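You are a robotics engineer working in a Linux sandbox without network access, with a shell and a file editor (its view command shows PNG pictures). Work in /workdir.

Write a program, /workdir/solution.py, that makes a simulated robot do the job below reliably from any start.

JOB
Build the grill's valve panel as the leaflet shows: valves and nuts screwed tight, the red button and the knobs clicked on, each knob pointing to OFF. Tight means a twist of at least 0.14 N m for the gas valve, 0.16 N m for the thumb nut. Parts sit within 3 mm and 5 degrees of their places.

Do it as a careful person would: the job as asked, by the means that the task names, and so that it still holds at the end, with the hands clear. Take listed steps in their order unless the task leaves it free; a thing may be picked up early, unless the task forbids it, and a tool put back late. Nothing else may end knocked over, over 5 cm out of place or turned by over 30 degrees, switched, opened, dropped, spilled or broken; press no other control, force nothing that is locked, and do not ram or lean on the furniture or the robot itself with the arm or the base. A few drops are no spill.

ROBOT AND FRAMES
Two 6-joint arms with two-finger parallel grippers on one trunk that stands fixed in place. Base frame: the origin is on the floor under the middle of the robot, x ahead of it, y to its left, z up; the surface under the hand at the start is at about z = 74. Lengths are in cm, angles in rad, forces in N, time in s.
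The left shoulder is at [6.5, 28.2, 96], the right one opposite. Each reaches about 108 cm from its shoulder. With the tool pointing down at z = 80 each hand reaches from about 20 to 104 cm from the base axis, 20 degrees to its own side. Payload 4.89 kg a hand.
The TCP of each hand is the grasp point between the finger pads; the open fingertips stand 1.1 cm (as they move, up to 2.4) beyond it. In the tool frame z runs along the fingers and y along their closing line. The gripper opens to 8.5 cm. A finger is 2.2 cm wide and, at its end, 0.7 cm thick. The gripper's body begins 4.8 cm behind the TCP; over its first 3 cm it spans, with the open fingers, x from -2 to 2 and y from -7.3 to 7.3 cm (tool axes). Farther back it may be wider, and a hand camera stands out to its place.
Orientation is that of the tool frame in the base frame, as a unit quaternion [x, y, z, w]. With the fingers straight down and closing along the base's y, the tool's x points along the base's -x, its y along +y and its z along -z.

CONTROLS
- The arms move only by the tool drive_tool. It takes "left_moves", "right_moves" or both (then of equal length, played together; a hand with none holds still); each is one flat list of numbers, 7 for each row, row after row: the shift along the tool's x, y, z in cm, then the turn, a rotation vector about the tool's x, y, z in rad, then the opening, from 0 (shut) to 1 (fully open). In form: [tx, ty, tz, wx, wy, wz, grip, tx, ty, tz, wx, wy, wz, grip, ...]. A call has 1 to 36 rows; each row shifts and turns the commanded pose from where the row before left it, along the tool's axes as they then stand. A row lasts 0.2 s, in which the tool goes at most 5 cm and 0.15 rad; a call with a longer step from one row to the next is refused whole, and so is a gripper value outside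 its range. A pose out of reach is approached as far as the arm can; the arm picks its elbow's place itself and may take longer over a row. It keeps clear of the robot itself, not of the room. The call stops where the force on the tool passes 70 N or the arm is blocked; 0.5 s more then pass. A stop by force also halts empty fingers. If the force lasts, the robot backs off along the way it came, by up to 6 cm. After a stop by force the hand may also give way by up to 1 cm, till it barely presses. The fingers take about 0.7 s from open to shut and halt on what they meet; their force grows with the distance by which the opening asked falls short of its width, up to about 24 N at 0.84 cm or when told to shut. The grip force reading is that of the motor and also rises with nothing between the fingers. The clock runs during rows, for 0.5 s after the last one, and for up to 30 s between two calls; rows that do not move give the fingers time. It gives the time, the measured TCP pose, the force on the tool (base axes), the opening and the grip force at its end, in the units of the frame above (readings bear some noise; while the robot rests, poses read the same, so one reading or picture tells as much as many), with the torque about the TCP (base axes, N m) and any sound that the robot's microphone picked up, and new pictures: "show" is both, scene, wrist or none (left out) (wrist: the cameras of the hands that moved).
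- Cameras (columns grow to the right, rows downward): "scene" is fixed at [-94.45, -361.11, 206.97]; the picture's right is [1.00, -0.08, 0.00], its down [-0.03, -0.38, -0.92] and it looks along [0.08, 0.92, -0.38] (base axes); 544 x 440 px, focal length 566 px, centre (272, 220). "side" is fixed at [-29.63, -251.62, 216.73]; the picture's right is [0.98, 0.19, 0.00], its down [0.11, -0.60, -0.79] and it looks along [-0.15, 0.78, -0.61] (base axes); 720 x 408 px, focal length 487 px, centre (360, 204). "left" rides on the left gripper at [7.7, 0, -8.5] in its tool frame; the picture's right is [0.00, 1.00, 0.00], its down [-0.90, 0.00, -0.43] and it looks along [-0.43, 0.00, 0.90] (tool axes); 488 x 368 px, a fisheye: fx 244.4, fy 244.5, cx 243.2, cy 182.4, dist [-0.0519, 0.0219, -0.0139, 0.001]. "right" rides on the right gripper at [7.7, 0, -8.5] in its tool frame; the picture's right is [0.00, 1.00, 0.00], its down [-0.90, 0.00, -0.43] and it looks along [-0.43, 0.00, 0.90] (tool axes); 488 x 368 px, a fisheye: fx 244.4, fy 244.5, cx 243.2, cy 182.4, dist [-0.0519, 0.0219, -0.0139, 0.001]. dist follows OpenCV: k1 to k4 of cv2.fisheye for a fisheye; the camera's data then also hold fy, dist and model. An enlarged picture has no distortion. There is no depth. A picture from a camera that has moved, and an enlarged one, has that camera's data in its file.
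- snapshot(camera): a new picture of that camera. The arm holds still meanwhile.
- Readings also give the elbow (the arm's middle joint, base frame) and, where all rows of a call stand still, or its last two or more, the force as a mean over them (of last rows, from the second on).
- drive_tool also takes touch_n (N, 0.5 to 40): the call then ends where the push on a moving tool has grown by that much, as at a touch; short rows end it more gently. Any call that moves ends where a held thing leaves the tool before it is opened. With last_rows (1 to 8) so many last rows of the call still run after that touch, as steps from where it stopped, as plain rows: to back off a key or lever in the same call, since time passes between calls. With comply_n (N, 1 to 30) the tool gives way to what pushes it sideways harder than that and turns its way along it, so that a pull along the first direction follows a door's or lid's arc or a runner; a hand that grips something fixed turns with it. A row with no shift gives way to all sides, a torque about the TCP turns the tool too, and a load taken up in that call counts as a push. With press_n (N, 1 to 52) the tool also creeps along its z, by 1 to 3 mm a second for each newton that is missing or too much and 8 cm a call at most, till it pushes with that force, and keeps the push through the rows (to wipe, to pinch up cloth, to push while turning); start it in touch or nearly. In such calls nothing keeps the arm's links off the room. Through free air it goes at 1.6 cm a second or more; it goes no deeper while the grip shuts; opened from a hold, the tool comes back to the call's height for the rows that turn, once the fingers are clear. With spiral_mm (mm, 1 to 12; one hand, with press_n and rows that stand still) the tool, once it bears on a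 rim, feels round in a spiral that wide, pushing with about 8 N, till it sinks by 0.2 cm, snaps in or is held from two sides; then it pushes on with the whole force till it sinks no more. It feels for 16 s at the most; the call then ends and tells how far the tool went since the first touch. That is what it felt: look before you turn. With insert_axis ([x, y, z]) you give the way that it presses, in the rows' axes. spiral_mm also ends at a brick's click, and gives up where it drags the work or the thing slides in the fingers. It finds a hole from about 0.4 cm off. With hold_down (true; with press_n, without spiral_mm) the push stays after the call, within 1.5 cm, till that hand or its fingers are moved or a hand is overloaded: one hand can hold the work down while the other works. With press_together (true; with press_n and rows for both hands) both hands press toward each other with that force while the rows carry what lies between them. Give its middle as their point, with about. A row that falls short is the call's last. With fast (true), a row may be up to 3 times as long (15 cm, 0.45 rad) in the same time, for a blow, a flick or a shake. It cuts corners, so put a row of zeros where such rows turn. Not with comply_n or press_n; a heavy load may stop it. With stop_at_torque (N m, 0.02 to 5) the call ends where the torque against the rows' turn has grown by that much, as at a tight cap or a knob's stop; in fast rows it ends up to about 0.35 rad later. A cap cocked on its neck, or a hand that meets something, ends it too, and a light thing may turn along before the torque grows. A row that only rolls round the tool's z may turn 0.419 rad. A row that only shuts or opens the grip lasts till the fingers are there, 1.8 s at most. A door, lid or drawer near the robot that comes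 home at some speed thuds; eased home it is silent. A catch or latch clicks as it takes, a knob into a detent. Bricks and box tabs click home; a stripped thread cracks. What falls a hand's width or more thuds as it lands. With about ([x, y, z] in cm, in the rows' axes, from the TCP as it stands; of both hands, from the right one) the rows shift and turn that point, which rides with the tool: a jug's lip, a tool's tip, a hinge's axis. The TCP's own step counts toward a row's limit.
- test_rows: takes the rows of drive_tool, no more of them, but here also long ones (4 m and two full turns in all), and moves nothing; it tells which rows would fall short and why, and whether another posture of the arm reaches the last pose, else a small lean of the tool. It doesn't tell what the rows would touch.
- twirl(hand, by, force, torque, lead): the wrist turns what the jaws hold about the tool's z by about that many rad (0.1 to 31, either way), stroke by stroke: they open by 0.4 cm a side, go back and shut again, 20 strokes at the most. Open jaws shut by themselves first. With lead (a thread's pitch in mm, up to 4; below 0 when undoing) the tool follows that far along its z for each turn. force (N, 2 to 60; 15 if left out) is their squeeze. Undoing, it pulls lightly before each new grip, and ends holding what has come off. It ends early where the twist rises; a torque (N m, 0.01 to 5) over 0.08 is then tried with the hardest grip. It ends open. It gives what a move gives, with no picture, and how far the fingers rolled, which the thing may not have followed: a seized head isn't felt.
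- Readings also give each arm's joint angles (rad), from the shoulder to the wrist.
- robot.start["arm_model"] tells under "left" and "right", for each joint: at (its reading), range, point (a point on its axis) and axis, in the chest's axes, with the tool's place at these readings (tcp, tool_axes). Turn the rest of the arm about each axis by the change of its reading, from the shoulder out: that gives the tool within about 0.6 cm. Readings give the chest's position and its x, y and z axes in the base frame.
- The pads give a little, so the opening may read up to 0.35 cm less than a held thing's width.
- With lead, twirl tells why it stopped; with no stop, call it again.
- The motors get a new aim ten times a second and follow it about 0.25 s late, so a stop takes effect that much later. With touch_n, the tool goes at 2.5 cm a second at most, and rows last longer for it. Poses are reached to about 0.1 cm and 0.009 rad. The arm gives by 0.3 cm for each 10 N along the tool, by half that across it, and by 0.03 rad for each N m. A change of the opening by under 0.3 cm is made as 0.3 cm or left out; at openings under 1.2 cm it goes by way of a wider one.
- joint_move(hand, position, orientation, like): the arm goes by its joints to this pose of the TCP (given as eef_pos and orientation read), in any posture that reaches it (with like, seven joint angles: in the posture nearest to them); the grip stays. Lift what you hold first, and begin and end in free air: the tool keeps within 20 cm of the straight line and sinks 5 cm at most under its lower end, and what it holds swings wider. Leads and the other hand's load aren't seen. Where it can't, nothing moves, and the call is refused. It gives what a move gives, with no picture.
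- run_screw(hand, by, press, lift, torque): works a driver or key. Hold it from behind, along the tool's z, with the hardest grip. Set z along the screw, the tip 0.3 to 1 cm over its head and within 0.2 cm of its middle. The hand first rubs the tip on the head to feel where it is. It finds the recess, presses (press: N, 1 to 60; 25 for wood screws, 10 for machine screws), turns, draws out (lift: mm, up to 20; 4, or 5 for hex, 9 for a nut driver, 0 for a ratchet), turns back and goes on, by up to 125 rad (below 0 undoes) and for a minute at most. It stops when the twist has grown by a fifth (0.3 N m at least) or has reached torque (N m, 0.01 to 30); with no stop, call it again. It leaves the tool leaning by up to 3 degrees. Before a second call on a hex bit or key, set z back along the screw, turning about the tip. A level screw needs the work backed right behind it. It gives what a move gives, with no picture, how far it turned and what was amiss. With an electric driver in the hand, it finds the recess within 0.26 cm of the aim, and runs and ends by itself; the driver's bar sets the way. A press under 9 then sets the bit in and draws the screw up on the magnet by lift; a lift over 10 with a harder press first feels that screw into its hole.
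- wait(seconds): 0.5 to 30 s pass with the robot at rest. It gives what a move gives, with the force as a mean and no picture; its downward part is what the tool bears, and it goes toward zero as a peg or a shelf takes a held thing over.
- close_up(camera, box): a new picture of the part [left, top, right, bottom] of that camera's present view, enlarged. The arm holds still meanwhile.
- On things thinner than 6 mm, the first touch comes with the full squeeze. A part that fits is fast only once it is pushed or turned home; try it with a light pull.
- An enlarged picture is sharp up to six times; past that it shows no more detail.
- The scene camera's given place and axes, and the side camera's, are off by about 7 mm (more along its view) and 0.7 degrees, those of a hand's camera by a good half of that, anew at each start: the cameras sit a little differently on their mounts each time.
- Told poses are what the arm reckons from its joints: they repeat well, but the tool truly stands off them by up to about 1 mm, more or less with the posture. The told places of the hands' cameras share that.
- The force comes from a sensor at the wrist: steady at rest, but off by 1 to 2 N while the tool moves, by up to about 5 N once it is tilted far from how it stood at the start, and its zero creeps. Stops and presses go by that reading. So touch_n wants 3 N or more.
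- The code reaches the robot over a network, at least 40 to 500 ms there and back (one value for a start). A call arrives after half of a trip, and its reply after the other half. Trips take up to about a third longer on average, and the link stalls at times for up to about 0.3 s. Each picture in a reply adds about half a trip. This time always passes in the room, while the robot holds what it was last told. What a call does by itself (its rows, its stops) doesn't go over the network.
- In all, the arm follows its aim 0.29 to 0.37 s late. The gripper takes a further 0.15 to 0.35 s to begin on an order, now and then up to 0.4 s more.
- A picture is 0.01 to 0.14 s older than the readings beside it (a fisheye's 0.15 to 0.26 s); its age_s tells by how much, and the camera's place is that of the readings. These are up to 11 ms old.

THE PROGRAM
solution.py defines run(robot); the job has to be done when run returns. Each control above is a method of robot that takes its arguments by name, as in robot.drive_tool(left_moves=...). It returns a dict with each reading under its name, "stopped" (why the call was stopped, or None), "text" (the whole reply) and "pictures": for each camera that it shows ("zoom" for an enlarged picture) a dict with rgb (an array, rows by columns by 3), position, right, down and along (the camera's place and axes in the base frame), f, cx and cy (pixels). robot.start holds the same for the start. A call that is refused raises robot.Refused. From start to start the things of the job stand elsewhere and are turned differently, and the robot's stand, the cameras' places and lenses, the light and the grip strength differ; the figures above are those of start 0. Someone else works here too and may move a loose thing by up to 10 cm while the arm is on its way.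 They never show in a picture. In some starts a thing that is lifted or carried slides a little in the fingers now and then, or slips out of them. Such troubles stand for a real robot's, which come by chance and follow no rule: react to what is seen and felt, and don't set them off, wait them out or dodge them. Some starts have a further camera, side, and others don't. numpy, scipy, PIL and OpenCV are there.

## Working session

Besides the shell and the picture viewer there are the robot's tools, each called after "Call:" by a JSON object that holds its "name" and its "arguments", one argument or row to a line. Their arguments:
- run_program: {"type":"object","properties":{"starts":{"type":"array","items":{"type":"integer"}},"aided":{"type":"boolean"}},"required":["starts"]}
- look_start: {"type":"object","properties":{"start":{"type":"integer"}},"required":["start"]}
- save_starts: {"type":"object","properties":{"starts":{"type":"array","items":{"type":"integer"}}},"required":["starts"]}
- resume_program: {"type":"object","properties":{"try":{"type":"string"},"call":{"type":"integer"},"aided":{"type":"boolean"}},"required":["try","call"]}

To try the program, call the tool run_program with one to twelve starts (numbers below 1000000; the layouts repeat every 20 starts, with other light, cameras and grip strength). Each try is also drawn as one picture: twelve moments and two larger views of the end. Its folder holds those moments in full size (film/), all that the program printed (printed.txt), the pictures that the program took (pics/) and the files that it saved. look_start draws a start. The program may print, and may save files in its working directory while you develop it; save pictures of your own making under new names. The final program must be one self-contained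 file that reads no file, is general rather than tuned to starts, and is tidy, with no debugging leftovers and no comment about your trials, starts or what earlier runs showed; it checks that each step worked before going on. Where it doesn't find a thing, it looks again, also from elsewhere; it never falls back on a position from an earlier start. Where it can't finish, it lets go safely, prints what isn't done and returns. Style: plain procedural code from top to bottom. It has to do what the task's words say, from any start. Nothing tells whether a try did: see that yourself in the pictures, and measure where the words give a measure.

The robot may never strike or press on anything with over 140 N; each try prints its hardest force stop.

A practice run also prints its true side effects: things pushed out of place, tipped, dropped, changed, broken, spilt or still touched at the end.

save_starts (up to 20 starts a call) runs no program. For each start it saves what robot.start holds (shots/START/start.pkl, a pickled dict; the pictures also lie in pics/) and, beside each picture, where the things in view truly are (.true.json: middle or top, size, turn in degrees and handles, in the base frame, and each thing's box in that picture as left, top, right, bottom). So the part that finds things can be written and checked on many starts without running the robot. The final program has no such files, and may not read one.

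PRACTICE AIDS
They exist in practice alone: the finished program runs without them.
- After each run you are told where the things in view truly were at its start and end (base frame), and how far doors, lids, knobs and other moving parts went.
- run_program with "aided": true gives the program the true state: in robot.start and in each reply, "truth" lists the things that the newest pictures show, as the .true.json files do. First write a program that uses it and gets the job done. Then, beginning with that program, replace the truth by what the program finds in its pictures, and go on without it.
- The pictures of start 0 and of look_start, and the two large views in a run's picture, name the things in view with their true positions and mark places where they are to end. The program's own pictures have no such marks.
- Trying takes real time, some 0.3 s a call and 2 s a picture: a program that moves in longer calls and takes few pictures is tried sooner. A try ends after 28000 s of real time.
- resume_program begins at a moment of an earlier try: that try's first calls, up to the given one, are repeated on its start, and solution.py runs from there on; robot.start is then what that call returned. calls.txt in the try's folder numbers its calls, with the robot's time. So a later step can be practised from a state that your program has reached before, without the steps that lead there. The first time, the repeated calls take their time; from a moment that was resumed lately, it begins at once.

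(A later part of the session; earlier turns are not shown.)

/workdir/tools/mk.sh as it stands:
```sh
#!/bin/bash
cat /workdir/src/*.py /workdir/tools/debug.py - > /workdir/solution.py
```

```bash
cd /workdir/runs; grep -B9 "did not get the washer" 031_start60/log.txt | cut -c1-170; echo; grep -B5 "washer is not where\|nut has shifted" 031_start67/log.txt | cut -c1-170; for s in 71 76 79; do grep -B3 "is not where" 031_start$s/log.txt | cut -c1-170; done
```

```text
   #301 t 864.7 l [63.75  4.8  83.01] y74.3 t0.2 F [ 0.3 -0.9  0. ] T [0.13 0.01 0.06] w 8.51
>> examine washer [63.6  4.8 74. ] -> (array([63.6,  4.8, 74.1]), 0) truth [([63.7, 4.8, 74.2], 180)]
== state 02_302 call 302
== mount washer 4.0 02:59:45
   #303 t 873.3 l [63.74  4.8  82.82] y-1.0 t0.1 F [ 0.5 -0.2 -0.4] T [0.01 0.02 0.06] w 5.31
   fit washer p115 0.78 [63.6   4.74 73.98] y-0.9 t0.0 moved [-0.03 -0.01  0.02] [0.  0.  0.1]
   #305 t 876.3 l [63.62  4.79 82.81] y-1.0 t0.1 F [ 0.6 -0.6 -0.6] T [0.09 0.03 0.06] w 3.73
   #306 t 880.2 l [63.66  4.77 76.32] y-1.0 t0.1 F [ 0.5 -1.3  0.2] T [0.18 0.06 0.06] w 3.73
   #307 t 882.4 l [63.66  4.77 76.35] y-1.0 t0.1 F [ 0.6 -0.6  1. ] T [0.1  0.07 0.06] w 0.0
Trying again: the fingers did not get the washer.

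>> gap washer 0.40
   #195 t 498.1 l [47.29  7.62 81.48] y-25.5 t0.4 F [ 0.4 -0.1  0.6] T [0.01 0.06 0.03] w 3.32
   #196 t 499.8 l [47.31  7.57 85.45] y-25.5 t0.4 F [-0.3  0.   0. ] T [ 0.   -0.04  0.02] w 3.32
   fit washer p081 0.35 [47.51  7.57 78.86] y-25.8 t0.2 moved [-0.   -0.01 -0.09] [-0.1  0.1 -0.3]
>> seat washer [0.03 0.07 0.4 ] y60.5 t0.3
Trying again: the washer is not where it should be.
--
   #279 t 686.6 l [40.17  2.35 76.73] y-0.9 t0.0 F [-0.5 -0.1  1.3] T [ 0.   -0.07  0.03] w 2.28 stopped in row 7 (left hand): TOUCH; 
   #280 t 688.3 l [40.16  2.35 76.73] y-0.9 t0.0 F [-0.3  0.4  0.9] T [-0.06 -0.02  0.04] w 3.35
   #281 t 690.0 l [40.14  2.36 82.71] y-0.9 t0.0 F [-0.2  0.   0.7] T [-0.01 -0.01  0.02] w 3.35
   #282 t 696.9 l [41.41  2.49 83.22] y-177.4 t17.7 F [-1.2 -0.4  0.7] T [ 0.06 -0.18  0.06] w 5.28
   fit washer p111 0.47 [41.12  2.4  74.62] y-0.3 t35.9 moved [ 0.38  0.02 -0.05] [-0.  -0.  -0.1]
Trying again: the washer is not where it should be.
--
   #365 t 900.5 l [54.48  0.09 76.89] y164.9 t0.1 F [-0.5 -0.5  1.1] T [ 0.08 -0.07  0.04] w 3.32
   #366 t 902.3 l [54.49  0.09 82.9 ] y164.9 t0.1 F [-0.5 -0.2  1. ] T [ 0.03 -0.06  0.03] w 3.32
   #367 t 910.0 l [ 52.84  58.93 106.09] y0.2 t0.3 F [-0.6 -0.4  0.7] T [ 0.07 -0.07  0.03] w 3.32
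   #368 t 915.7 r [54.85  0.06 83.13] y-12.3 t12.8 F [0.2 1.1 1.2] T [-0.19  0.07 -0.02] w 5.32
   fit washer p143 0.49 [54.99 -0.05 74.47] y125.9 t25.7 moved [-0.26 -0.03 -0.03] [ 0.  -0.  -0.6]
Trying again: the washer is not where it should be.
--
   #709 t 2062.3 l [ 27.44 -24.49  79.55] y1.6 t0.3 F [-0.7 -0.1 -0.2] T [ 0.   -0.12  0.04] w 2.32
   #710 t 2066.9 l [48.24 12.39 87.51] y2.6 t0.4 F [-0.8 -0.3  0.1] T [ 0.01 -0.12  0.05] w 2.32
   fit nut p253 0.74 [48.52 12.41 84.93] y2.6 t1.0 moved [ 0.28 -0.04  0.05] [-0.2 -1.1 -0. ]
   fit nut p253 0.73 [48.47 12.42 84.95] y2.5 t0.2 moved [-0.05  0.    0.02] [ 0.   0.  -0.1]
>> hold nut left [ 0.25  0.02 -2.56] y-0.1 t0.3 slid [-0.23 -0.04 -0.07]
Trying again: the nut has shifted in the fingers.
== mount nut 13.6 03:04:29
   #413 t 1360.4 r [ 73.06 -40.97  83.26] y-44.3 t0.3 F [-0.8  0.2  0.4] T [-0.07 -0.14  0.04] w 5.37
   fit nut p129 0.27 [ 72.7  -41.16  74.01] y0.4 t0.0 moved [-0.2  -0.18  0.02] [0.  0.  0.1]
Trying again: the nut is not where it should be.
== mount valve 4.0 02:59:38
   #293 t 850.8 l [45.64 14.64 83.32] y-13.3 t32.6 F [-1.5 -1.5 -0.6] T [ 0.13 -0.22  0.12] w 6.01
   fit valve p094 0.12 [48.09 13.92 75.2 ] y164.4 t90.0 moved [-0.1  -0.13 -0.02] [-0.  -0.  -2.1]
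Trying again: the valve is not where it should be.
   #369 t 1414.4 l [ 23.85 -27.44  83.4 ] y59.8 t0.1 F [ 0.  -0.8  0.6] T [ 0.12 -0.01  0.03] w 5.4
   #370 t 1415.9 l [ 24.16 -27.49  83.22] y59.8 t0.1 F [-0.2 -0.7  0.4] T [ 0.09 -0.03  0.04] w 5.4
   fit nut p112 0.16 [ 24.46 -27.45  74.04] y0.1 t0.0 moved [0.28 0.06 0.  ] [0.  0.  0.2]
Trying again: the nut is not where it should be.
```

```bash
cd /workdir/runs; grep -A60 "did not get the washer" 031_start60/log.txt | grep "washer\|w 2\.\|w 3\." | cut -c1-170 | head; echo; grep -h -B3 "w 2\.[23][0-9]*$" 031_*/log.txt | grep -A1 " 76\.[2-5][0-9]* *\] .* w 3\.[0-9]*" | grep -v "^--" | cut -c1-130 | head -60
```

```text
Trying again: the fingers did not get the washer.
   washer [60.67 -2.34 75.97] y-0.0 t0.0 0.55 0.49
>> examine washer [60.9 -1.8 74. ] -> (array([61.2, -1.7, 74.2]), 0) truth [([61.1, -1.7, 74.2], 180)]
== mount washer 4.0 03:00:48
   fit washer p127 0.81 [61.15 -1.71 74.06] y-0.6 t0.0 moved [-0.01 -0.01  0.04] [ 0.   0.  -0.2]
   #336 t 963.1 r [61.12 -1.74 82.8 ] y-0.6 t0.2 F [ 0.1 -0.3  0.5] T [0.02 0.01 0.02] w 3.73
   #337 t 967.0 r [61.13 -1.73 76.31] y-0.6 t0.2 F [0.1 0.2 1. ] T [-0.05  0.    0.02] w 3.73
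   #338 t 969.3 r [61.15 -1.73 76.44] y-0.6 t0.3 F [-0.3 -0.1  3.2] T [-0.06 -0.04 -0.01] w 2.28
   #339 t 971.1 r [61.16 -1.72 79.31] y-0.6 t0.2 F [-0.1  0.5  0.4] T [-0.1  -0.04  0.01] w 2.28
   #340 t 973.8 r [53.16 -2.33 84.19] y-20.6 t0.3 F [-0.2  0.3  0.9] T [-0.07 -0.03  0.02] w 2.28

   #203 t 592.8 l [52.42 11.26 76.36] y-75.6 t0.0 F [0.1 0.4 0.8] T [-0.06  0.    0.03] w 3.53
   #204 t 594.9 l [52.43 11.25 76.4 ] y-75.6 t0.0 F [ 0.4 -0.1  2.8] T [ 0.03 -0.01  0.03] w 2.28
   #273 t 784.8 l [62.62  7.94 76.38] y-0.2 t0.4 F [0.8 0.4 0.5] T [-0.04  0.09  0.05] w 3.73
   #274 t 786.9 l [62.62  7.94 76.4 ] y-0.2 t0.4 F [0.8 0.2 0.2] T [-0.02  0.08  0.06] w 2.21
   #337 t 967.0 r [61.13 -1.73 76.31] y-0.6 t0.2 F [0.1 0.2 1. ] T [-0.05  0.    0.02] w 3.73
   #338 t 969.3 r [61.15 -1.73 76.44] y-0.6 t0.3 F [-0.3 -0.1  3.2] T [-0.06 -0.04 -0.01] w 2.28
   #407 t 1019.5 r [54.98 -0.01 76.31] y-1.9 t0.3 F [-0.4  0.8  1.2] T [-0.15 -0.02 -0.01] w 3.72
   #408 t 1021.4 r [54.98 -0.04 76.4 ] y-1.9 t0.2 F [-0.1  0.5  3. ] T [-0.25 -0.03 -0.02] w 2.28
   #423 t 1046.8 r [40.4   2.34 76.32] y-0.3 t0.3 F [0.3 0.9 0.5] T [-0.15  0.07 -0.01] w 3.69
   #424 t 1049.2 r [40.38  2.32 76.4 ] y-0.3 t0.2 F [0.3 1.  2.8] T [-0.23  0.08 -0.01] w 2.28
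   #707 t 2058.7 l [ 27.44 -24.53  76.55] y1.6 t0.3 F [-0.6 -0.1  0.7] T [ 0.   -0.1   0.06] w 3.8
   #708 t 2060.7 l [ 27.44 -24.53  76.56] y1.6 t0.3 F [-0.9  0.3  0.9] T [-0.05 -0.14  0.06] w 2.32
   #758 t 2188.1 l [36.05 11.94 76.54] y0.3 t0.1 F [-0.6 -0.1  0.3] T [-0.02 -0.09  0.05] w 3.84
   #759 t 2189.9 l [36.05 11.94 76.54] y0.3 t0.1 F [-0.5 -0.2  0.4] T [ 0.   -0.08  0.05] w 2.32
   #116 t 261.8 l [65.06  5.38 76.37] y-2.3 t0.1 F [1.  0.1 0.6] T [0.03 0.12 0.01] w 3.03 stopped in row 14 (left hand): TOUCH; 
   #117 t 263.7 l [65.06  5.39 76.4 ] y-2.3 t0.0 F [ 0.8 -0.4  1.3] T [ 0.03  0.09 -0.02] w 2.24
   #128 t 281.3 l [70.03  4.64 76.36] y-1.8 t0.1 F [ 0.7 -0.7 -0.7] T [0.09 0.11 0.  ] w 3.67
   #129 t 283.2 l [70.03  4.64 76.41] y-1.8 t0.1 F [ 0.8 -0.5  0.8] T [0.05 0.09 0.  ] w 2.21
   #117 t 288.4 r [61.89 -7.48 76.34] y3.1 t0.3 F [-0.1  0.1  0. ] T [-0.01  0.    0.04] w 3.6
   #118 t 290.5 r [61.86 -7.47 76.44] y2.7 t0.2 F [0.  0.8 2.5] T [-0.01 -0.03  0.01] w 2.27
   #131 t 322.4 l [64.65  0.1  76.33] y-12.4 t0.3 F [-0.1 -0.1 -0.2] T [0.02 0.   0.04] w 3.67
   #132 t 324.4 l [64.62  0.12 76.43] y-12.4 t0.3 F [0.2 0.5 2.1] T [-0.02  0.02  0.03] w 2.2
   #145 t 331.6 r [52.77 19.23 76.32] y-0.0 t0.1 F [0.1 0.2 0.6] T [-0.04  0.03  0.02] w 3.64
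   #146 t 333.5 r [52.78 19.24 76.4 ] y0.5 t0.1 F [1.1 0.6 1.9] T [-0.1   0.11  0.01] w 2.28
   #180 t 418.5 r [56.28 -3.34 76.33] y2.3 t0.1 F [-0.4 -0.2  0.6] T [ 0.02 -0.06  0.  ] w 3.4
   #181 t 420.4 r [56.27 -3.31 76.39] y2.3 t0.0 F [0.1 0.8 3.2] T [ 0.02 -0.02 -0.01] w 2.2
   #214 t 501.0 r [54.26 -7.41 76.32] y1.5 t0.1 F [-1.6  0.1  2. ] T [-0.07 -0.09 -0.02] w 3.32
   #215 t 502.7 r [54.27 -7.42 76.37] y1.0 t0.0 F [0.1 0.  3.4] T [-0.1  -0.05  0.01] w 2.2
   #326 t 1074.8 r [ 41.28 -30.01  76.55] y0.0 t0.1 F [ 0.2  0.4 -0.2] T [-0.07  0.04  0.02] w 3.76
   #327 t 1076.8 r [ 41.28 -30.01  76.55] y0.0 t0.1 F [-0.1  0.1 -0.4] T [-0.03 -0.01  0.03] w 2.32
   #407 t 1444.2 r [ 61.98 -13.14  76.45] y28.8 t0.2 F [-0.1  0.1 -1. ] T [-0.03 -0.02  0.04] w 3.84
   #408 t 1446.2 r [ 61.97 -13.13  76.44] y28.8 t0.2 F [-0.2  0.1 -0.9] T [-0.02 -0.02  0.04] w 2.32
   #125 t 320.3 r [63.84  6.45 76.29] y48.3 t0.2 F [ 0.1 -0.4  0.7] T [0.05 0.02 0.01] w 3.68
   #126 t 322.2 r [63.87  6.44 76.4 ] y48.3 t0.3 F [ 0.5 -0.7  3.4] T [0.05 0.   0.  ] w 2.24
```

```bash
cd /workdir; cp -r src /tmp/src_034; (cat tools/slip.py; echo "SLIP.update(p=0.14,seed=11,washer=0.7,valve=1.0,nut=1.3,knob=1.0,button=2,plate=1.0)") | tools/mk.sh; python3 -c "import ast;ast.parse(open('solution.py').read())"
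```

```text
(no output)
```

Call:
{"name": "run_program", "arguments": {
  "starts": [81,82,83,85,86,88,89,90,92,94,95,97],
  "aided": true
}}

```text
start 81: the program ran to its end; ended at 1526 s after 443 calls; force stops 0; side effects: none; picture: runs/034_start81/film.png
truly, at the start (base frame, cm): gas manifold middle [55.4, -1.8, 78.7], turned 98.0 degrees; sealing washer middle [51.5, 21.5, 76.2], turned -102.0 degrees; sealing washer middle [57.2, 20.3, 76.2], turned -102.0 degrees; sealing washer middle [62.9, 19.0, 76.2], turned -102.0 degrees; fascia plate middle [37.1, 12.9, 74.8], turned -93.0 degrees; gas valve middle [49.2, 39.6, 75.3], turned 32.0 degrees; gas valve middle [37.5, 34.7, 75.3], turned 11.0 degrees; gas valve middle [58.2, 40.1, 75.3], turned -16.0 degrees; thumb nut middle [35.9, -19.7, 74.7], turned 111.0 degrees; thumb nut middle [41.4, -27.6, 74.7], turned 60.0 degrees; control knob middle [64.4, -20.8, 75.2], turned 159.0 degrees; control knob middle [56.6, -31.1, 75.2], turned 87.0 degrees; control knob middle [75.4, -23.0, 75.2], turned -176.0 degrees; spark button middle [39.3, -14.0, 74.9], turned -40.0 degrees; leaflet middle [80.1, 10.4, 87.3], turned -89.0 degrees; peg board middle [57.2, 20.3, 75.3], turned -102.0 degrees
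truly, at the end (base frame, cm): gas manifold middle [55.3, -1.6, 78.7], turned 98.0 degrees; fascia plate middle [55.3, -1.7, 81.2], turned 98.0 degrees; gas valve middle [54.8, 2.3, 81.4], turned 11.0 degrees; gas valve middle [56.5, -10.3, 81.4], turned -109.0 degrees; gas valve middle [55.6, -4.0, 81.4], turned -21.0 degrees; thumb nut middle [57.1, -15.1, 82.8], turned 92.0 degrees; thumb nut middle [53.5, 11.9, 82.8], turned 25.0 degrees; control knob middle [56.5, -10.3, 83.6], turned 98.0 degrees; control knob middle [54.8, 2.3, 83.6], turned 98.0 degrees; control knob middle [55.6, -4.0, 83.6], turned 96.0 degrees; spark button middle [54.0, 7.7, 83.3], turned -91.0 degrees; wire trivet middle [60.0, 64.3, 75.5], turned -90.0 degrees; blueberry dish middle [41.0, 64.8, 76.6], turned -90.0 degrees; dough round middle [43.0, 87.9, 75.8], turned 25.0 degrees
Trying again: dropped the knob.
The panel is built.

start 82: the program ran to its end; ended at 1877 s after 506 calls; force stops 0; side effects: none; picture: runs/034_start82/film.png
truly, at the start (base frame, cm): gas manifold middle [51.7, -2.2, 78.7], turned -97.0 degrees; sealing washer middle [40.6, 26.0, 76.2], turned -89.0 degrees; sealing washer middle [46.4, 26.2, 76.2], turned -89.0 degrees; sealing washer middle [52.2, 26.3, 76.2], turned -89.0 degrees; fascia plate middle [32.1, 1.2, 74.8], turned -87.0 degrees; gas valve middle [30.8, 25.2, 75.3], turned -41.0 degrees; gas valve middle [45.7, 33.8, 75.3], turned -13.0 degrees; gas valve middle [53.0, 36.8, 75.3], turned -144.0 degrees; thumb nut middle [60.4, -23.3, 74.7], turned 111.0 degrees; thumb nut middle [37.3, -32.5, 74.7], turned -82.0 degrees; control knob middle [39.8, -27.0, 75.2], turned -121.0 degrees; control knob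 middle [51.1, -23.3, 75.2], turned -151.0 degrees; control knob middle [40.6, -14.5, 75.2], turned 180.0 degrees; spark button middle [45.9, -29.0, 74.9], turned 128.0 degrees; peg board middle [46.4, 26.2, 75.3], turned -89.0 degrees; wire trivet middle [55.0, 59.3, 75.5], turned -90.0 degrees
truly, at the end (base frame, cm): gas manifold middle [51.4, -2.3, 78.7], turned -100.0 degrees; fascia plate middle [51.5, -2.3, 81.2], turned -100.0 degrees; gas valve middle [50.7, -6.2, 81.4], turned -7.0 degrees; gas valve middle [51.8, 0.1, 81.4], turned -98.0 degrees; gas valve middle [52.9, 6.4, 81.4], turned -6.0 degrees; thumb nut middle [49.1, -15.7, 82.8], turned 102.0 degrees; thumb nut middle [53.8, 11.1, 82.8], turned -114.0 degrees; control knob middle [52.9, 6.4, 83.6], turned -101.0 degrees; control knob middle [50.7, -6.2, 83.6], turned -100.0 degrees; control knob middle [51.8, 0.1, 83.6], turned -101.0 degrees; spark button middle [49.8, -11.5, 83.3], turned 177.0 degrees; wire trivet middle [55.0, 59.3, 75.5], turned -90.0 degrees; blueberry dish middle [36.0, 59.8, 76.6], turned -90.0 degrees; dough round middle [38.0, 82.9, 75.8], turned 25.0 degrees; leaflet middle [76.4, 88.5, 87.3], turned -90.0 degrees; dough round middle [30.6, 82.9, 75.8], turned -44.0 degrees
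Trying again: dropped the valve.
Trying again: dropped the plate.
Trying again: dropped the nut.
The panel is built.

start 83: the program ran to its end; ended at 1952 s after 568 calls; force stops 0; side effects: none; picture: runs/034_start83/film.png
truly, at the start (base frame, cm): gas manifold middle [45.0, 9.1, 78.7], turned -98.0 degrees; sealing washer middle [42.4, 31.5, 76.2], turned -83.0 degrees; sealing washer middle [48.2, 32.3, 76.2], turned -83.0 degrees; sealing washer middle [53.9, 33.0, 76.2], turned -83.0 degrees; fascia plate middle [31.2, 15.2, 74.8], turned 85.0 degrees; gas valve middle [62.3, 46.3, 75.3], turned -8.0 degrees; gas valve middle [41.6, 41.5, 75.3], turned 111.0 degrees; gas valve middle [56.3, 24.3, 75.3], turned 175.0 degrees; thumb nut middle [43.2, -16.2, 74.7], turned 113.0 degrees; thumb nut middle [54.9, -21.7, 74.7], turned -17.0 degrees; control knob middle [33.1, -20.0, 75.2], turned 163.0 degrees; control knob middle [46.7, -22.2, 75.2], turned 5.0 degrees; control knob middle [47.2, -10.3, 75.2], turned -106.0 degrees; spark button middle [57.5, 4.5, 74.9], turned -13.0 degrees; peg board middle [48.2, 32.3, 75.3], turned -83.0 degrees; leaflet middle [75.9, 6.1, 87.3], turned -107.0 degrees
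truly, at the end (base frame, cm): gas manifold middle [45.1, 9.3, 78.7], turned -99.0 degrees; fascia plate middle [45.1, 9.2, 81.2], turned -100.0 degrees; gas valve middle [46.5, 18.0, 81.4], turned -18.0 degrees; gas valve middle [45.4, 11.7, 81.4], turned 88.0 degrees; gas valve middle [44.4, 5.3, 81.4], turned -69.0 degrees; thumb nut middle [47.3, 22.7, 82.8], turned 69.0 degrees; thumb nut middle [42.9, -4.1, 82.8], turned -57.0 degrees; control knob middle [46.5, 18.0, 83.6], turned -98.0 degrees; control knob middle [45.4, 11.7, 83.6], turned -97.0 degrees; control knob middle [44.4, 5.3, 83.6], turned -98.0 degrees; spark button middle [43.5, 0.0, 83.3], turned 39.0 degrees; wire trivet middle [55.0, 69.3, 75.5], turned -90.0 degrees; blueberry dish middle [36.0, 69.8, 76.6], turned -90.0 degrees; peg board middle [48.2, 32.3, 75.3], turned -83.0 degrees
Trying again: dropped the washer.
Trying again: dropped the valve.
Trying again: dropped the valve.
Trying again: dropped the nut.
The panel is built.

start 85: the program ran to its end; ended at 2185 s after 694 calls; force stops 0; side effects: none; picture: runs/034_start85/film.png
truly, at the start (base frame, cm): gas manifold middle [56.2, 4.3, 78.7], turned -76.0 degrees; sealing washer middle [37.8, 27.3, 76.2], turned -92.0 degrees; sealing washer middle [43.5, 27.1, 76.2], turned -92.0 degrees; sealing washer middle [49.3, 26.9, 76.2], turned -92.0 degrees; fascia plate middle [38.7, 6.4, 74.8], turned -80.0 degrees; gas valve middle [59.7, 42.0, 75.3], turned 68.0 degrees; gas valve middle [39.2, 34.6, 75.3], turned 35.0 degrees; gas valve middle [56.4, 34.4, 75.3], turned 78.0 degrees; thumb nut middle [39.8, -30.2, 74.7], turned -12.0 degrees; thumb nut middle [70.7, -18.6, 74.7], turned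 61.0 degrees; control knob middle [43.6, -22.8, 75.2], turned 129.0 degrees; control knob middle [43.2, -14.9, 75.2], turned 174.0 degrees; control knob middle [37.6, -20.0, 75.2], turned 87.0 degrees; spark button middle [51.3, -25.6, 74.9], turned 74.0 degrees; peg board middle [43.5, 27.1, 75.3], turned -92.0 degrees; leaflet middle [81.1, 7.8, 87.3], turned -93.0 degrees
truly, at the end (base frame, cm): gas manifold middle [56.0, 4.3, 78.7], turned -77.0 degrees; fascia plate middle [56.0, 4.3, 81.2], turned -78.0 degrees; gas valve middle [55.5, 6.6, 81.4], turned 76.0 degrees; gas valve middle [54.1, 12.9, 81.4], turned 76.0 degrees; gas valve middle [56.9, 0.4, 81.4], turned -164.0 degrees; thumb nut middle [53.1, 17.5, 82.8], turned -27.0 degrees; thumb nut middle [59.0, -9.0, 82.8], turned 46.0 degrees; control knob middle [54.1, 12.9, 83.6], turned -78.0 degrees; control knob middle [55.5, 6.6, 83.6], turned -77.0 degrees; control knob middle [56.9, 0.4, 83.6], turned -77.0 degrees; spark button middle [58.1, -4.9, 83.3], turned 27.0 degrees; wire trivet middle [60.0, 64.3, 75.5], turned -90.0 degrees; blueberry dish middle [41.0, 64.8, 76.6], turned -90.0 degrees; dough round middle [43.0, 87.9, 75.8], turned 25.0 degrees
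Trying again: dropped the valve.
Trying again: dropped the valve.
Trying again: dropped the knob.
Trying again: dropped the knob.
Trying again: dropped the knob.
The panel is built.

start 86: the program ran to its end; ended at 2516 s after 832 calls; force stops 0; side effects: none; picture: runs/034_start86/film.png
truly, at the start (base frame, cm): gas manifold middle [46.2, 4.4, 78.7], turned -100.0 degrees; sealing washer middle [35.7, 26.5, 76.2], turned -90.0 degrees; sealing washer middle [41.5, 26.5, 76.2], turned -90.0 degrees; sealing washer middle [47.3, 26.5, 76.2], turned -90.0 degrees; fascia plate middle [31.4, 6.5, 74.8], turned 99.0 degrees; gas valve middle [27.6, 32.5, 75.3], turned 21.0 degrees; gas valve middle [53.9, 28.0, 75.3], turned -115.0 degrees; gas valve middle [33.4, 42.9, 75.3], turned 37.0 degrees; thumb nut middle [33.0, -23.8, 74.7], turned -44.0 degrees; thumb nut middle [66.3, -22.2, 74.7], turned -107.0 degrees; control knob middle [25.1, -26.4, 75.2], turned 36.0 degrees; control knob middle [30.2, -17.8, 75.2], turned 161.0 degrees; control knob middle [39.1, -25.1, 75.2], turned 59.0 degrees; spark button middle [44.9, -14.5, 74.9], turned -134.0 degrees; leaflet middle [70.0, 5.1, 87.3], turned -83.0 degrees; peg board middle [41.5, 26.5, 75.3], turned -90.0 degrees
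truly, at the end (base frame, cm): gas manifold middle [46.1, 4.4, 78.7], turned -102.0 degrees; fascia plate middle [46.1, 4.4, 81.2], turned -101.0 degrees; thumb nut middle [48.8, 17.7, 82.8], turned -84.0 degrees; thumb nut middle [43.4, -9.0, 82.8], turned -149.0 degrees; control knob middle [47.9, 13.0, 83.6], turned -101.0 degrees; control knob middle [46.6, 6.7, 83.6], turned -102.0 degrees; control knob middle [45.3, 0.4, 83.6], turned -102.0 degrees; spark button middle [44.2, -4.8, 83.3], turned -144.0 degrees; wire trivet middle [50.0, 64.3, 75.5], turned -90.0 degrees; blueberry dish middle [31.0, 64.8, 76.6], turned -90.0 degrees
Trying again: dropped the valve.
Trying again: dropped the valve.
Trying again: dropped the valve.
Trying again: the valve slipped out of the fingers.
Trying again: the valve slipped out of the fingers.
Trying again: the nut slipped out of the fingers.
Trying again: the nut slipped out of the fingers.
Trying again: dropped the button.
Trying again: dropped the button.
Trying again: dropped the button.
The panel is built.

start 88: the program ran to its end; ended at 1631 s after 505 calls; force stops 0; side effects: none; picture: runs/034_start88/film.png
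truly, at the start (base frame, cm): gas manifold middle [56.7, 0.1, 78.7], turned 100.0 degrees; sealing washer middle [51.5, 25.3, 76.2], turned -87.0 degrees; sealing washer middle [57.3, 25.6, 76.2], turned -87.0 degrees; sealing washer middle [63.1, 25.9, 76.2], turned -87.0 degrees; fascia plate middle [40.3, -0.1, 74.8], turned -90.0 degrees; gas valve middle [38.6, 25.5, 75.3], turned 65.0 degrees; gas valve middle [57.2, 33.5, 75.3], turned -59.0 degrees; gas valve middle [55.1, 40.4, 75.3], turned 9.0 degrees; thumb nut middle [43.6, -34.1, 74.7], turned 160.0 degrees; thumb nut middle [60.4, -19.3, 74.7], turned 92.0 degrees; control knob middle [71.3, -32.8, 75.2], turned 164.0 degrees; control knob middle [48.3, -23.2, 75.2], turned 45.0 degrees; control knob middle [64.5, -24.7, 75.2], turned 27.0 degrees; spark button middle [68.9, 6.0, 74.9], turned 133.0 degrees; peg board middle [57.3, 25.6, 75.3], turned -87.0 degrees; leaflet middle [84.2, -2.7, 87.3], turned -90.0 degrees
truly, at the end (base frame, cm): gas manifold middle [56.6, 0.0, 78.7], turned 99.0 degrees; fascia plate middle [56.6, 0.1, 81.2], turned 99.0 degrees; thumb nut middle [58.7, -13.4, 82.8], turned 145.0 degrees; thumb nut middle [54.5, 13.4, 82.8], turned -41.0 degrees; control knob middle [57.0, -2.4, 83.6], turned 99.0 degrees; control knob middle [56.0, 4.0, 83.6], turned 99.0 degrees; control knob middle [58.0, -8.7, 83.6], turned 99.0 degrees; spark button middle [55.1, 9.3, 83.3], turned 49.0 degrees; blueberry dish middle [46.0, 59.8, 76.6], turned -90.0 degrees; wire trivet middle [65.0, 59.3, 75.5], turned -90.0 degrees; dough round middle [48.0, 82.9, 75.8], turned 25.0 degrees; dough round middle [40.6, 82.9, 75.8], turned -44.0 degrees; dough round middle [48.0, 90.5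, 75.8], turned 2.0 degrees
Trying again: the valve is not where it should be.
Trying again: dropped the valve.
Trying again: dropped the button.
The panel is built.

start 89: the program ran to its end; ended at 1918 s after 489 calls; force stops 0; side effects: none; picture: runs/034_start89/film.png
truly, at the start (base frame, cm): gas manifold middle [50.4, -11.3, 78.7], turned 106.0 degrees; sealing washer middle [43.7, 14.1, 76.2], turned -115.0 degrees; sealing washer middle [49.0, 11.6, 76.2], turned -115.0 degrees; sealing washer middle [54.2, 9.1, 76.2], turned -115.0 degrees; fascia plate middle [30.9, 2.2, 74.8], turned -83.0 degrees; gas valve middle [60.3, 22.1, 75.3], turned -133.0 degrees; gas valve middle [44.5, 32.1, 75.3], turned 111.0 degrees; gas valve middle [55.0, 31.5, 75.3], turned -50.0 degrees; thumb nut middle [34.5, -38.8, 74.7], turned -76.0 degrees; thumb nut middle [65.0, -30.2, 74.7], turned 52.0 degrees; control knob middle [50.6, -34.5, 75.2], turned 72.0 degrees; control knob middle [53.5, -42.1, 75.2], turned 5.0 degrees; control knob middle [34.8, -20.9, 75.2], turned -173.0 degrees; spark button middle [57.6, -32.6, 74.9], turned -127.0 degrees; leaflet middle [75.8, -5.2, 87.3], turned -87.0 degrees; peg board middle [49.0, 11.6, 75.3], turned -115.0 degrees
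truly, at the end (base frame, cm): gas manifold middle [50.3, -11.0, 78.7], turned 105.0 degrees; fascia plate middle [50.4, -11.0, 81.2], turned 105.0 degrees; thumb nut middle [53.9, -24.1, 82.8], turned -85.0 degrees; thumb nut middle [46.8, 2.1, 82.8], turned 40.0 degrees; control knob middle [49.3, -7.2, 83.6], turned 105.0 degrees; control knob middle [51.0, -13.3, 83.6], turned 105.0 degrees; control knob middle [52.6, -19.5, 83.6], turned 105.0 degrees; spark button middle [47.9, -1.9, 83.3], turned -172.0 degrees; wire trivet middle [55.0, 49.3, 75.5], turned -90.0 degrees; blueberry dish middle [36.0, 49.8, 76.6], turned -90.0 degrees; dough round middle [38.0, 72.9, 75.8], turned 25.0 degrees; leaflet middle [76.4, 78.5, 87.3], turned -90.0 degrees; dough round middle [38.0, 80.5, 75.8], turned 2.0 degrees; dough round middle [30.6, 72.9, 75.8], turned -44.0 degrees; floured board middle [34.3, 80.5, 74.4], turned -90.0 degrees; dough round middle [30.6, 80.5, 75.8], turned -67.0 degrees
Trying again: dropped the valve.
Trying again: dropped the plate.
Trying again: the fingers did not get the button.
The panel is built.

start 90: the program ran to its end; ended at 2442 s after 750 calls; force stops 0; side effects: none; picture: runs/034_start90/film.png
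truly, at the start (base frame, cm): gas manifold middle [41.8, -2.4, 78.7], turned -86.0 degrees; sealing washer middle [34.4, 22.3, 76.2], turned -102.0 degrees; sealing washer middle [40.1, 21.0, 76.2], turned -102.0 degrees; sealing washer middle [45.8, 19.8, 76.2], turned -102.0 degrees; fascia plate middle [29.7, -8.0, 74.8], turned -84.0 degrees; gas valve middle [60.0, 24.6, 75.3], turned -36.0 degrees; gas valve middle [26.9, 11.9, 75.3], turned -91.0 degrees; gas valve middle [25.5, 20.1, 75.3], turned -18.0 degrees; thumb nut middle [46.0, -37.4, 74.7], turned -72.0 degrees; thumb nut middle [64.1, -39.1, 74.7], turned 149.0 degrees; control knob middle [53.8, -22.6, 75.2], turned -96.0 degrees; control knob middle [58.5, -34.4, 75.2], turned -14.0 degrees; control knob middle [26.8, -27.7, 75.2], turned -30.0 degrees; spark button middle [34.1, -37.4, 74.9], turned 178.0 degrees; leaflet middle [69.2, -3.0, 87.3], turned -88.0 degrees; peg board middle [40.1, 21.0, 75.3], turned -102.0 degrees
truly, at the end (base frame, cm): gas manifold middle [41.3, -2.4, 78.7], turned -93.0 degrees; fascia plate middle [41.4, -2.5, 81.2], turned -93.0 degrees; gas valve middle [41.1, -6.4, 81.4], turned 121.0 degrees; thumb nut middle [42.0, 11.1, 82.8], turned -118.0 degrees; thumb nut middle [40.5, -16.0, 82.8], turned 150.0 degrees; control knob middle [41.4, 0.0, 83.6], turned -96.0 degrees; control knob middle [41.1, -6.4, 83.6], turned -93.0 degrees; control knob middle [41.8, 6.4, 83.6], turned -93.0 degrees; spark button middle [40.8, -11.8, 83.3], turned -124.0 degrees; wire trivet middle [50.0, 54.3, 75.5], turned -90.0 degrees; blueberry dish middle [31.0, 54.8, 76.6], turned -90.0 degrees; leaflet middle [71.3, 83.5, 87.3], turned -90.0 degrees; dough round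 middle [33.0, 77.9, 75.8], turned 25.0 degrees; dough round middle [33.0, 85.5, 75.8], turned 2.0 degrees
Trying again: dropped the valve.
Trying again: dropped the valve.
Trying again: dropped the valve.
Trying again: dropped the plate.
Trying again: the knob does not point to OFF.
Trying again: dropped the knob.
Trying again: the fingers did not get the knob.
Trying again: dropped the knob.
The panel is built.

start 92: the program ran to its end; ended at 2070 s after 606 calls; force stops 0; side effects: none; picture: runs/034_start92/film.png
truly, at the start (base frame, cm): gas manifold middle [63.0, 10.0, 78.7], turned -90.0 degrees; sealing washer middle [46.3, 28.7, 76.2], turned -90.0 degrees; sealing washer middle [52.1, 28.8, 76.2], turned -90.0 degrees; sealing washer middle [57.9, 28.8, 76.2], turned -90.0 degrees; fascia plate middle [46.3, 8.3, 74.8], turned -86.0 degrees; gas valve middle [57.8, 42.2, 75.3], turned -179.0 degrees; gas valve middle [67.4, 41.0, 75.3], turned 89.0 degrees; gas valve middle [49.3, 36.5, 75.3], turned -145.0 degrees; thumb nut middle [50.0, -10.5, 74.7], turned -89.0 degrees; thumb nut middle [60.8, -7.8, 74.7], turned 105.0 degrees; control knob middle [73.2, -12.8, 75.2], turned 68.0 degrees; control knob middle [72.7, 5.2, 75.2], turned -52.0 degrees; control knob middle [75.9, -20.6, 75.2], turned 145.0 degrees; spark button middle [53.3, 6.2, 74.9], turned 83.0 degrees; peg board middle [52.1, 28.8, 75.3], turned -90.0 degrees; wire trivet middle [70.0, 69.3, 75.5], turned -90.0 degrees
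truly, at the end (base frame, cm): gas manifold middle [62.7, 10.0, 78.7], turned -97.0 degrees; fascia plate middle [62.7, 10.1, 81.2], turned -97.0 degrees; gas valve middle [63.8, 18.7, 81.4], turned 177.0 degrees; gas valve middle [63.0, 12.4, 81.4], turned 89.0 degrees; gas valve middle [62.2, 6.0, 81.4], turned 176.0 degrees; thumb nut middle [60.9, -3.5, 82.8], turned -52.0 degrees; thumb nut middle [64.4, 23.5, 82.8], turned -19.0 degrees; control knob middle [62.2, 6.0, 83.6], turned -96.0 degrees; control knob middle [63.8, 18.7, 83.6], turned -97.0 degrees; control knob middle [63.0, 12.4, 83.6], turned -98.0 degrees; spark button middle [61.5, 0.7, 83.3], turned 133.0 degrees; blueberry dish middle [51.0, 69.8, 76.6], turned -90.0 degrees; wire trivet middle [70.0, 69.3, 75.5], turned -90.0 degrees; peg board middle [52.1, 28.8, 75.3], turned -90.0 degrees
Trying again: dropped the washer.
Trying again: dropped the plate.
Trying again: dropped the plate.
Trying again: dropped the nut.
Trying again: dropped the knob.
The panel is built.

start 94: the program ran to its end; ended at 1857 s after 532 calls; force stops 0; side effects: none; picture: runs/034_start94/film.png
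truly, at the start (base frame, cm): gas manifold middle [57.7, -10.8, 78.7], turned -84.0 degrees; sealing washer middle [42.7, 11.0, 76.2], turned -90.0 degrees; sealing washer middle [48.5, 11.1, 76.2], turned -90.0 degrees; sealing washer middle [54.3, 11.1, 76.2], turned -90.0 degrees; fascia plate middle [41.0, -8.7, 74.8], turned -95.0 degrees; gas valve middle [61.2, 18.5, 75.3], turned -104.0 degrees; gas valve middle [59.6, 32.8, 75.3], turned -90.0 degrees; gas valve middle [41.1, 21.0, 75.3], turned 46.0 degrees; thumb nut middle [49.4, -36.6, 74.7], turned -146.0 degrees; thumb nut middle [65.9, -33.5, 74.7], turned 76.0 degrees; control knob middle [45.0, -41.5, 75.2], turned -179.0 degrees; control knob middle [59.4, -39.2, 75.2], turned 55.0 degrees; control knob middle [37.2, -28.6, 75.2], turned 24.0 degrees; spark button middle [53.1, -41.7, 74.9], turned -68.0 degrees; peg board middle [48.5, 11.1, 75.3], turned -90.0 degrees; leaflet middle [80.6, -6.0, 87.3], turned -92.0 degrees
truly, at the end (base frame, cm): gas manifold middle [57.6, -10.8, 78.7], turned -85.0 degrees; sealing washer middle [56.8, -2.0, 78.8], turned -144.0 degrees; fascia plate middle [57.7, -10.9, 81.2], turned -85.0 degrees; gas valve middle [57.4, -8.4, 81.4], turned -83.0 degrees; gas valve middle [58.0, -14.8, 81.4], turned -113.0 degrees; gas valve middle [56.9, -2.0, 81.4], turned 8.0 degrees; thumb nut middle [56.5, 2.8, 82.8], turned -173.0 degrees; thumb nut middle [58.8, -24.3, 82.8], turned 53.0 degrees; control knob middle [58.0, -14.8, 83.6], turned -86.0 degrees; control knob middle [56.9, -2.0, 83.6], turned -85.0 degrees; control knob middle [57.4, -8.4, 83.6], turned -84.0 degrees; spark button middle [58.4, -20.1, 83.3], turned -122.0 degrees; wire trivet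 middle [60.0, 49.3, 75.5], turned -90.0 degrees; blueberry dish middle [41.0, 49.8, 76.6], turned -90.0 degrees; dough round middle [43.0, 72.9, 75.8], turned 25.0 degrees; dough round middle [35.6, 72.9, 75.8], turned -44.0 degrees
Trying again: dropped the washer.
Trying again: the valve slipped out of the fingers.
Trying again: the fingers did not get the valve.
Trying again: the knob does not point to OFF.
The panel is built.

start 95: the program ran to its end; ended at 2160 s after 651 calls; force stops 0; side effects: none; picture: runs/034_start95/film.png
truly, at the start (base frame, cm): gas manifold middle [48.0, -10.0, 78.7], turned -90.0 degrees; sealing washer middle [43.8, 12.7, 76.2], turned -97.0 degrees; sealing washer middle [49.5, 12.1, 76.2], turned -97.0 degrees; sealing washer middle [55.3, 11.4, 76.2], turned -97.0 degrees; fascia plate middle [32.7, -19.0, 74.8], turned 96.0 degrees; gas valve middle [32.1, 2.5, 75.3], turned 31.0 degrees; gas valve middle [57.6, 27.9, 75.3], turned -109.0 degrees; gas valve middle [34.3, 13.9, 75.3], turned 86.0 degrees; thumb nut middle [56.8, -28.7, 74.7], turned -72.0 degrees; thumb nut middle [32.3, -39.8, 74.7], turned 88.0 degrees; control knob middle [51.1, -32.4, 75.2], turned 160.0 degrees; control knob middle [42.9, -42.1, 75.2], turned -25.0 degrees; control knob middle [60.9, -39.3, 75.2], turned -95.0 degrees; spark button middle [40.8, -32.5, 74.9], turned -119.0 degrees; peg board middle [49.5, 12.1, 75.3], turned -97.0 degrees; leaflet middle [73.9, -9.5, 87.3], turned -91.0 degrees
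truly, at the end (base frame, cm): gas manifold middle [47.1, -9.7, 78.7], turned -96.0 degrees; sealing washer middle [48.0, -1.0, 78.8], turned -44.0 degrees; sealing washer middle [46.7, -13.7, 78.8], turned -12.0 degrees; sealing washer middle [47.3, -7.4, 78.8], turned -103.0 degrees; fascia plate middle [32.7, -19.0, 74.8], turned 96.0 degrees; gas valve middle [47.4, -7.3, 81.4], turned 26.0 degrees; gas valve middle [55.8, 15.8, 76.7], turned 30.0 degrees; gas valve middle [48.0, -1.0, 81.4], turned -1.0 degrees; thumb nut middle [56.8, -28.7, 74.7], turned -72.0 degrees; thumb nut middle [32.3, -39.8, 74.7], turned 88.0 degrees; control knob middle [51.1, -32.4, 75.2], turned 160.0 degrees; control knob middle [42.9, -42.1, 75.2], turned -25.0 degrees; control knob middle [60.9, -39.3, 75.2], turned -95.0 degrees; spark button middle [40.8, -32.5, 74.9], turned -119.0 degrees; wire trivet middle [55.0, 49.3, 75.5], turned -90.0 degrees; blueberry dish middle [36.0, 49.8, 76.6], turned -90.0 degrees
Trying again: dropped the valve.
Trying again: dropped the valve.
Trying again: dropped the valve.
Trying again: no valve is to be seen.
Trying again: no valve is to be seen.
Trying again: no valve is to be seen.
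Trying again: no valve is to be seen.
Trying again: no valve is to be seen.
Trying again: no valve is to be seen.
Trying again: no valve is to be seen.
Trying again: no valve is to be seen.
Trying again: no valve is to be seen.
Trying again: no valve is to be seen.
Not done: valve, plate, nut, nut, knob, knob, knob, button

start 97: the program ran to its end; ended at 1690 s after 482 calls; force stops 0; side effects: none; picture: runs/034_start97/film.png
truly, at the start (base frame, cm): gas manifold middle [54.5, 2.2, 78.7], turned 87.0 degrees; sealing washer middle [45.8, 22.5, 76.2], turned -93.0 degrees; sealing washer middle [51.6, 22.2, 76.2], turned -93.0 degrees; sealing washer middle [57.4, 21.9, 76.2], turned -93.0 degrees; fascia plate middle [41.2, 0.3, 74.8], turned -98.0 degrees; gas valve middle [47.8, 32.0, 75.3], turned -154.0 degrees; gas valve middle [34.2, 20.1, 75.3], turned -143.0 degrees; gas valve middle [58.8, 29.8, 75.3], turned 51.0 degrees; thumb nut middle [44.1, -20.9, 74.7], turned 112.0 degrees; thumb nut middle [33.9, -28.8, 74.7], turned 2.0 degrees; control knob middle [55.1, -19.1, 75.2], turned 129.0 degrees; control knob middle [45.0, -27.6, 75.2], turned 34.0 degrees; control knob middle [65.8, -28.1, 75.2], turned -151.0 degrees; spark button middle [64.7, -22.7, 74.9], turned 173.0 degrees; leaflet middle [76.6, 4.6, 87.3], turned -85.0 degrees; peg board middle [51.6, 22.2, 75.3], turned -93.0 degrees
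truly, at the end (base frame, cm): gas manifold middle [54.5, 2.3, 78.7], turned 83.0 degrees; sealing washer middle [54.9, 6.2, 78.8], turned -70.0 degrees; fascia plate middle [54.5, 2.3, 81.2], turned 83.0 degrees; gas valve middle [55.0, 6.3, 81.4], turned 56.0 degrees; gas valve middle [54.2, 0.0, 81.4], turned 85.0 degrees; gas valve middle [53.4, -6.4, 81.4], turned 58.0 degrees; thumb nut middle [56.1, 15.8, 82.8], turned 75.0 degrees; thumb nut middle [52.8, -11.2, 82.8], turned -30.0 degrees; control knob middle [54.2, 0.0, 83.6], turned 83.0 degrees; control knob middle [55.0, 6.3, 83.6], turned 83.0 degrees; control knob middle [53.4, -6.4, 83.6], turned 83.0 degrees; spark button middle [55.6, 11.7, 83.3], turned -134.0 degrees; wire trivet middle [60.0, 59.3, 75.5], turned -90.0 degrees; blueberry dish middle [41.0, 59.8, 76.6], turned -90.0 degrees; dough round middle [43.0, 82.9, 75.8], turned 25.0 degrees; dough round middle [35.6, 82.9, 75.8], turned -44.0 degrees
Trying again: the valve is out of reach.
Trying again: the valve is out of reach.
Trying again: no valve is to be seen.
The panel is built.
```

```bash
cd /workdir/runs; grep -B7 "is out of reach.$\|no valve is" 034_start97/log.txt | cut -c1-170; echo; for s in 90 94; do grep -B12 "does not point" 034_start$s/log.txt | cut -c1-170; echo; done
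```

```text
   fit assembly p053 0.78 [54.46  2.21 74.08] y84.8 t0.0 moved [0.06 0.01 0.04] [ 0.   0.  -2.8]
>> manifold True [-0.05  0.02  0.04] -0.2
>> seat valve [-0.01  0.   -0.02] y61.8 t0.1
== state 05_161 call 161
== mount valve 4.0 04:07:08
   #162 t 548.4 l [51.25 34.41 83.35] y-147.4 t32.4 F [2.2 0.9 1.8] T [-0.02  0.16  0.  ] w 6.01
   fit valve p054 0.82 [45.59 30.96 75.26] y25.9 t90.0 moved [0.04 0.16 0.05] [ 0.   0.  -6.4]
Trying again: the valve is out of reach.
--
   fit valve p067 0.81 [46.7  30.61 77.33] y-171.0 t90.1 moved [ 0.01 -0.02  0.08] [-0.   0.2 -0. ]
   fit valve p067 0.81 [46.71 30.61 77.32] y12.8 t89.9 moved [ 0.    0.   -0.01] [-0. -0. -0.]
>> hold valve left [-1.51 -0.01 -1.3 ] y13.7 t89.8 slid [-0.01 -0.03 -0.07]
   #199 t 642.8 l [48.09 31.26 77.39] y25.7 t0.2 F [-0.2  0.5 -0.1] T [-0.05  0.    0.01] w 2.92
   #200 t 644.8 l [48.08 31.27 76.57] y25.7 t0.2 F [ 0.8  0.2 -0.1] T [-0.01  0.07  0.  ] w 2.92 stopped in row 7 (left hand): TOUCH; 
   #201 t 646.6 l [48.07 31.27 76.57] y25.7 t0.2 F [-0.3  0.8  0.3] T [-0.08 -0.04  0.  ] w 4.03
   #202 t 648.5 l [48.07 31.27 82.56] y25.7 t0.2 F [0.1 0.3 0.1] T [-0.02  0.03 -0.02] w 4.03
Trying again: the valve is out of reach.
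--
   #229 t 720.2 l [ 52.93  59.01 106.05] y0.3 t0.3 F [ 0.1 -0.2  0.6] T [0.05 0.02 0.  ] w 8.53
   #230 t 725.0 r [50.9  -3.34 87.18] y-74.3 t0.3 F [0.5 0.2 0.4] T [-0.03  0.08  0.  ] w 8.53
   #232 t 729.2 r [50.88 -3.34 85.68] y-0.1 t0.2 F [0.4 0.  0.4] T [0.01 0.07 0.02] w 8.53
   #234 t 733.4 r [50.88 -3.34 87.22] y74.5 t0.1 F [0.1 0.1 0.5] T [-0.01  0.03  0.02] w 8.53
>> examine valve [51.  -3.3 74. ] -> None truth []
== state 05_235 call 235
== mount valve 4.0 04:10:27
Trying again: no valve is to be seen.

   #458 t 1713.6 l [41.83  6.31 87.62] y-62.3 t0.3 F [ 0.  -0.1  0.2] T [ 0.01 -0.02 -0.01] w 2.92
   #459 t 1714.6 l [41.78  6.42 87.51] y-62.3 t0.3 F [ 0.2 -0.2 -0.2] T [ 0.03  0.   -0.02] w 2.92
   #460 t 1717.5 l [41.8   6.32 86.56] y-62.3 t0.3 F [ 0.1 -1.  -0.1] T [ 0.    0.04 -0.04] w 2.92 stopped in row 11 (left hand): TOUCH; 
   #461 t 1719.4 l [41.82  6.3  86.01] y-62.3 t0.2 F [-0.3 -3.2  1.7] T [-0.08  0.05 -0.01] w 2.92
>> gap knob 0.26
   fit knob p144 0.81 [41.85  6.37 82.92] y-92.9 t0.1 moved [0.   0.04 0.01] [ 0.3 -0.2  0.5]
   fit knob p144 0.81 [41.84  6.36 82.93] y-93.4 t0.3 moved [-0.01 -0.01  0.  ] [-0.   0.   0.1]
>> hold knob left [-0.05  0.06 -3.08] y-31.1 t0.1 slid [ 0.03  0.02 -0.01]
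   #463 t 1721.6 l [41.83  6.41 85.9 ] y-62.3 t0.2 F [0.1 0.  0.4] T [-0.01  0.   -0.01] w 4.05
   #464 t 1723.4 l [41.8   6.42 89.92] y-62.3 t0.3 F [-0.2  0.  -0.6] T [-0.01 -0.04 -0.02] w 4.05
   fit knob p145 0.79 [41.83  6.31 82.53] y-97.6 t0.2 moved [-0.01 -0.05 -0.4 ] [ 0.2 -0.4 -4.3]
   fit knob p145 0.80 [41.84  6.31 82.51] y-97.8 t0.1 moved [ 0.   -0.01 -0.02] [ 0.  0. -0.]
Trying again: the knob does not point to OFF.

   fit stem p129 0.47 [57.06 -2.13 73.98] y-85.7 t0.0 moved [ 0.05 -0.01  0.  ] [ 0.  0. -0.]
   #400 t 1585.8 r [56.8  -2.01 87.21] y-130.5 t0.6 F [-0.9 -0.1  0. ] T [ 0.01 -0.13 -0.02] w 2.96
   #401 t 1588.4 r [56.78 -2.   86.46] y-130.5 t0.6 F [-1.8 -0.1 -0.4] T [-0.01 -0.05 -0.02] w 2.96 stopped in row 9 (right hand): TOUCH; 
   #402 t 1590.5 r [56.8  -2.   85.74] y-130.5 t0.5 F [-4.1 -0.7  2. ] T [ 0.02  0.05 -0.02] w 2.96
>> gap knob 0.31
   fit knob p130 0.78 [56.87 -1.97 82.71] y-85.6 t0.5 moved [0.02 0.04 0.01] [ 0.2 -0.1  0.3]
   fit knob p130 0.77 [56.86 -1.98 82.71] y-85.8 t0.2 moved [-0. -0.  0.] [ 0. -0. -0.]
>> hold knob right [-0.04  0.02 -3.03] y44.6 t0.3 slid [ 0.04 -0.01 -0.02]
   #404 t 1592.8 r [56.88 -2.02 85.71] y-130.5 t0.5 F [-0.7 -0.4 -0.1] T [ 0.02 -0.08 -0.01] w 4.08
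   #405 t 1594.7 r [56.89 -2.04 89.69] y-130.5 t0.5 F [-0.8 -0.1 -0.3] T [ 0.02 -0.1  -0.05] w 4.08
   fit knob p131 0.80 [56.82 -1.98 82.55] y-88.5 t0.1 moved [-0.04 -0.   -0.16] [-0.1  0.1 -2.6]
   fit knob p131 0.80 [56.82 -1.98 82.54] y-88.6 t0.1 moved [-0.   -0.   -0.01] [-0.  -0.   0.1]
Trying again: the knob does not point to OFF.
```

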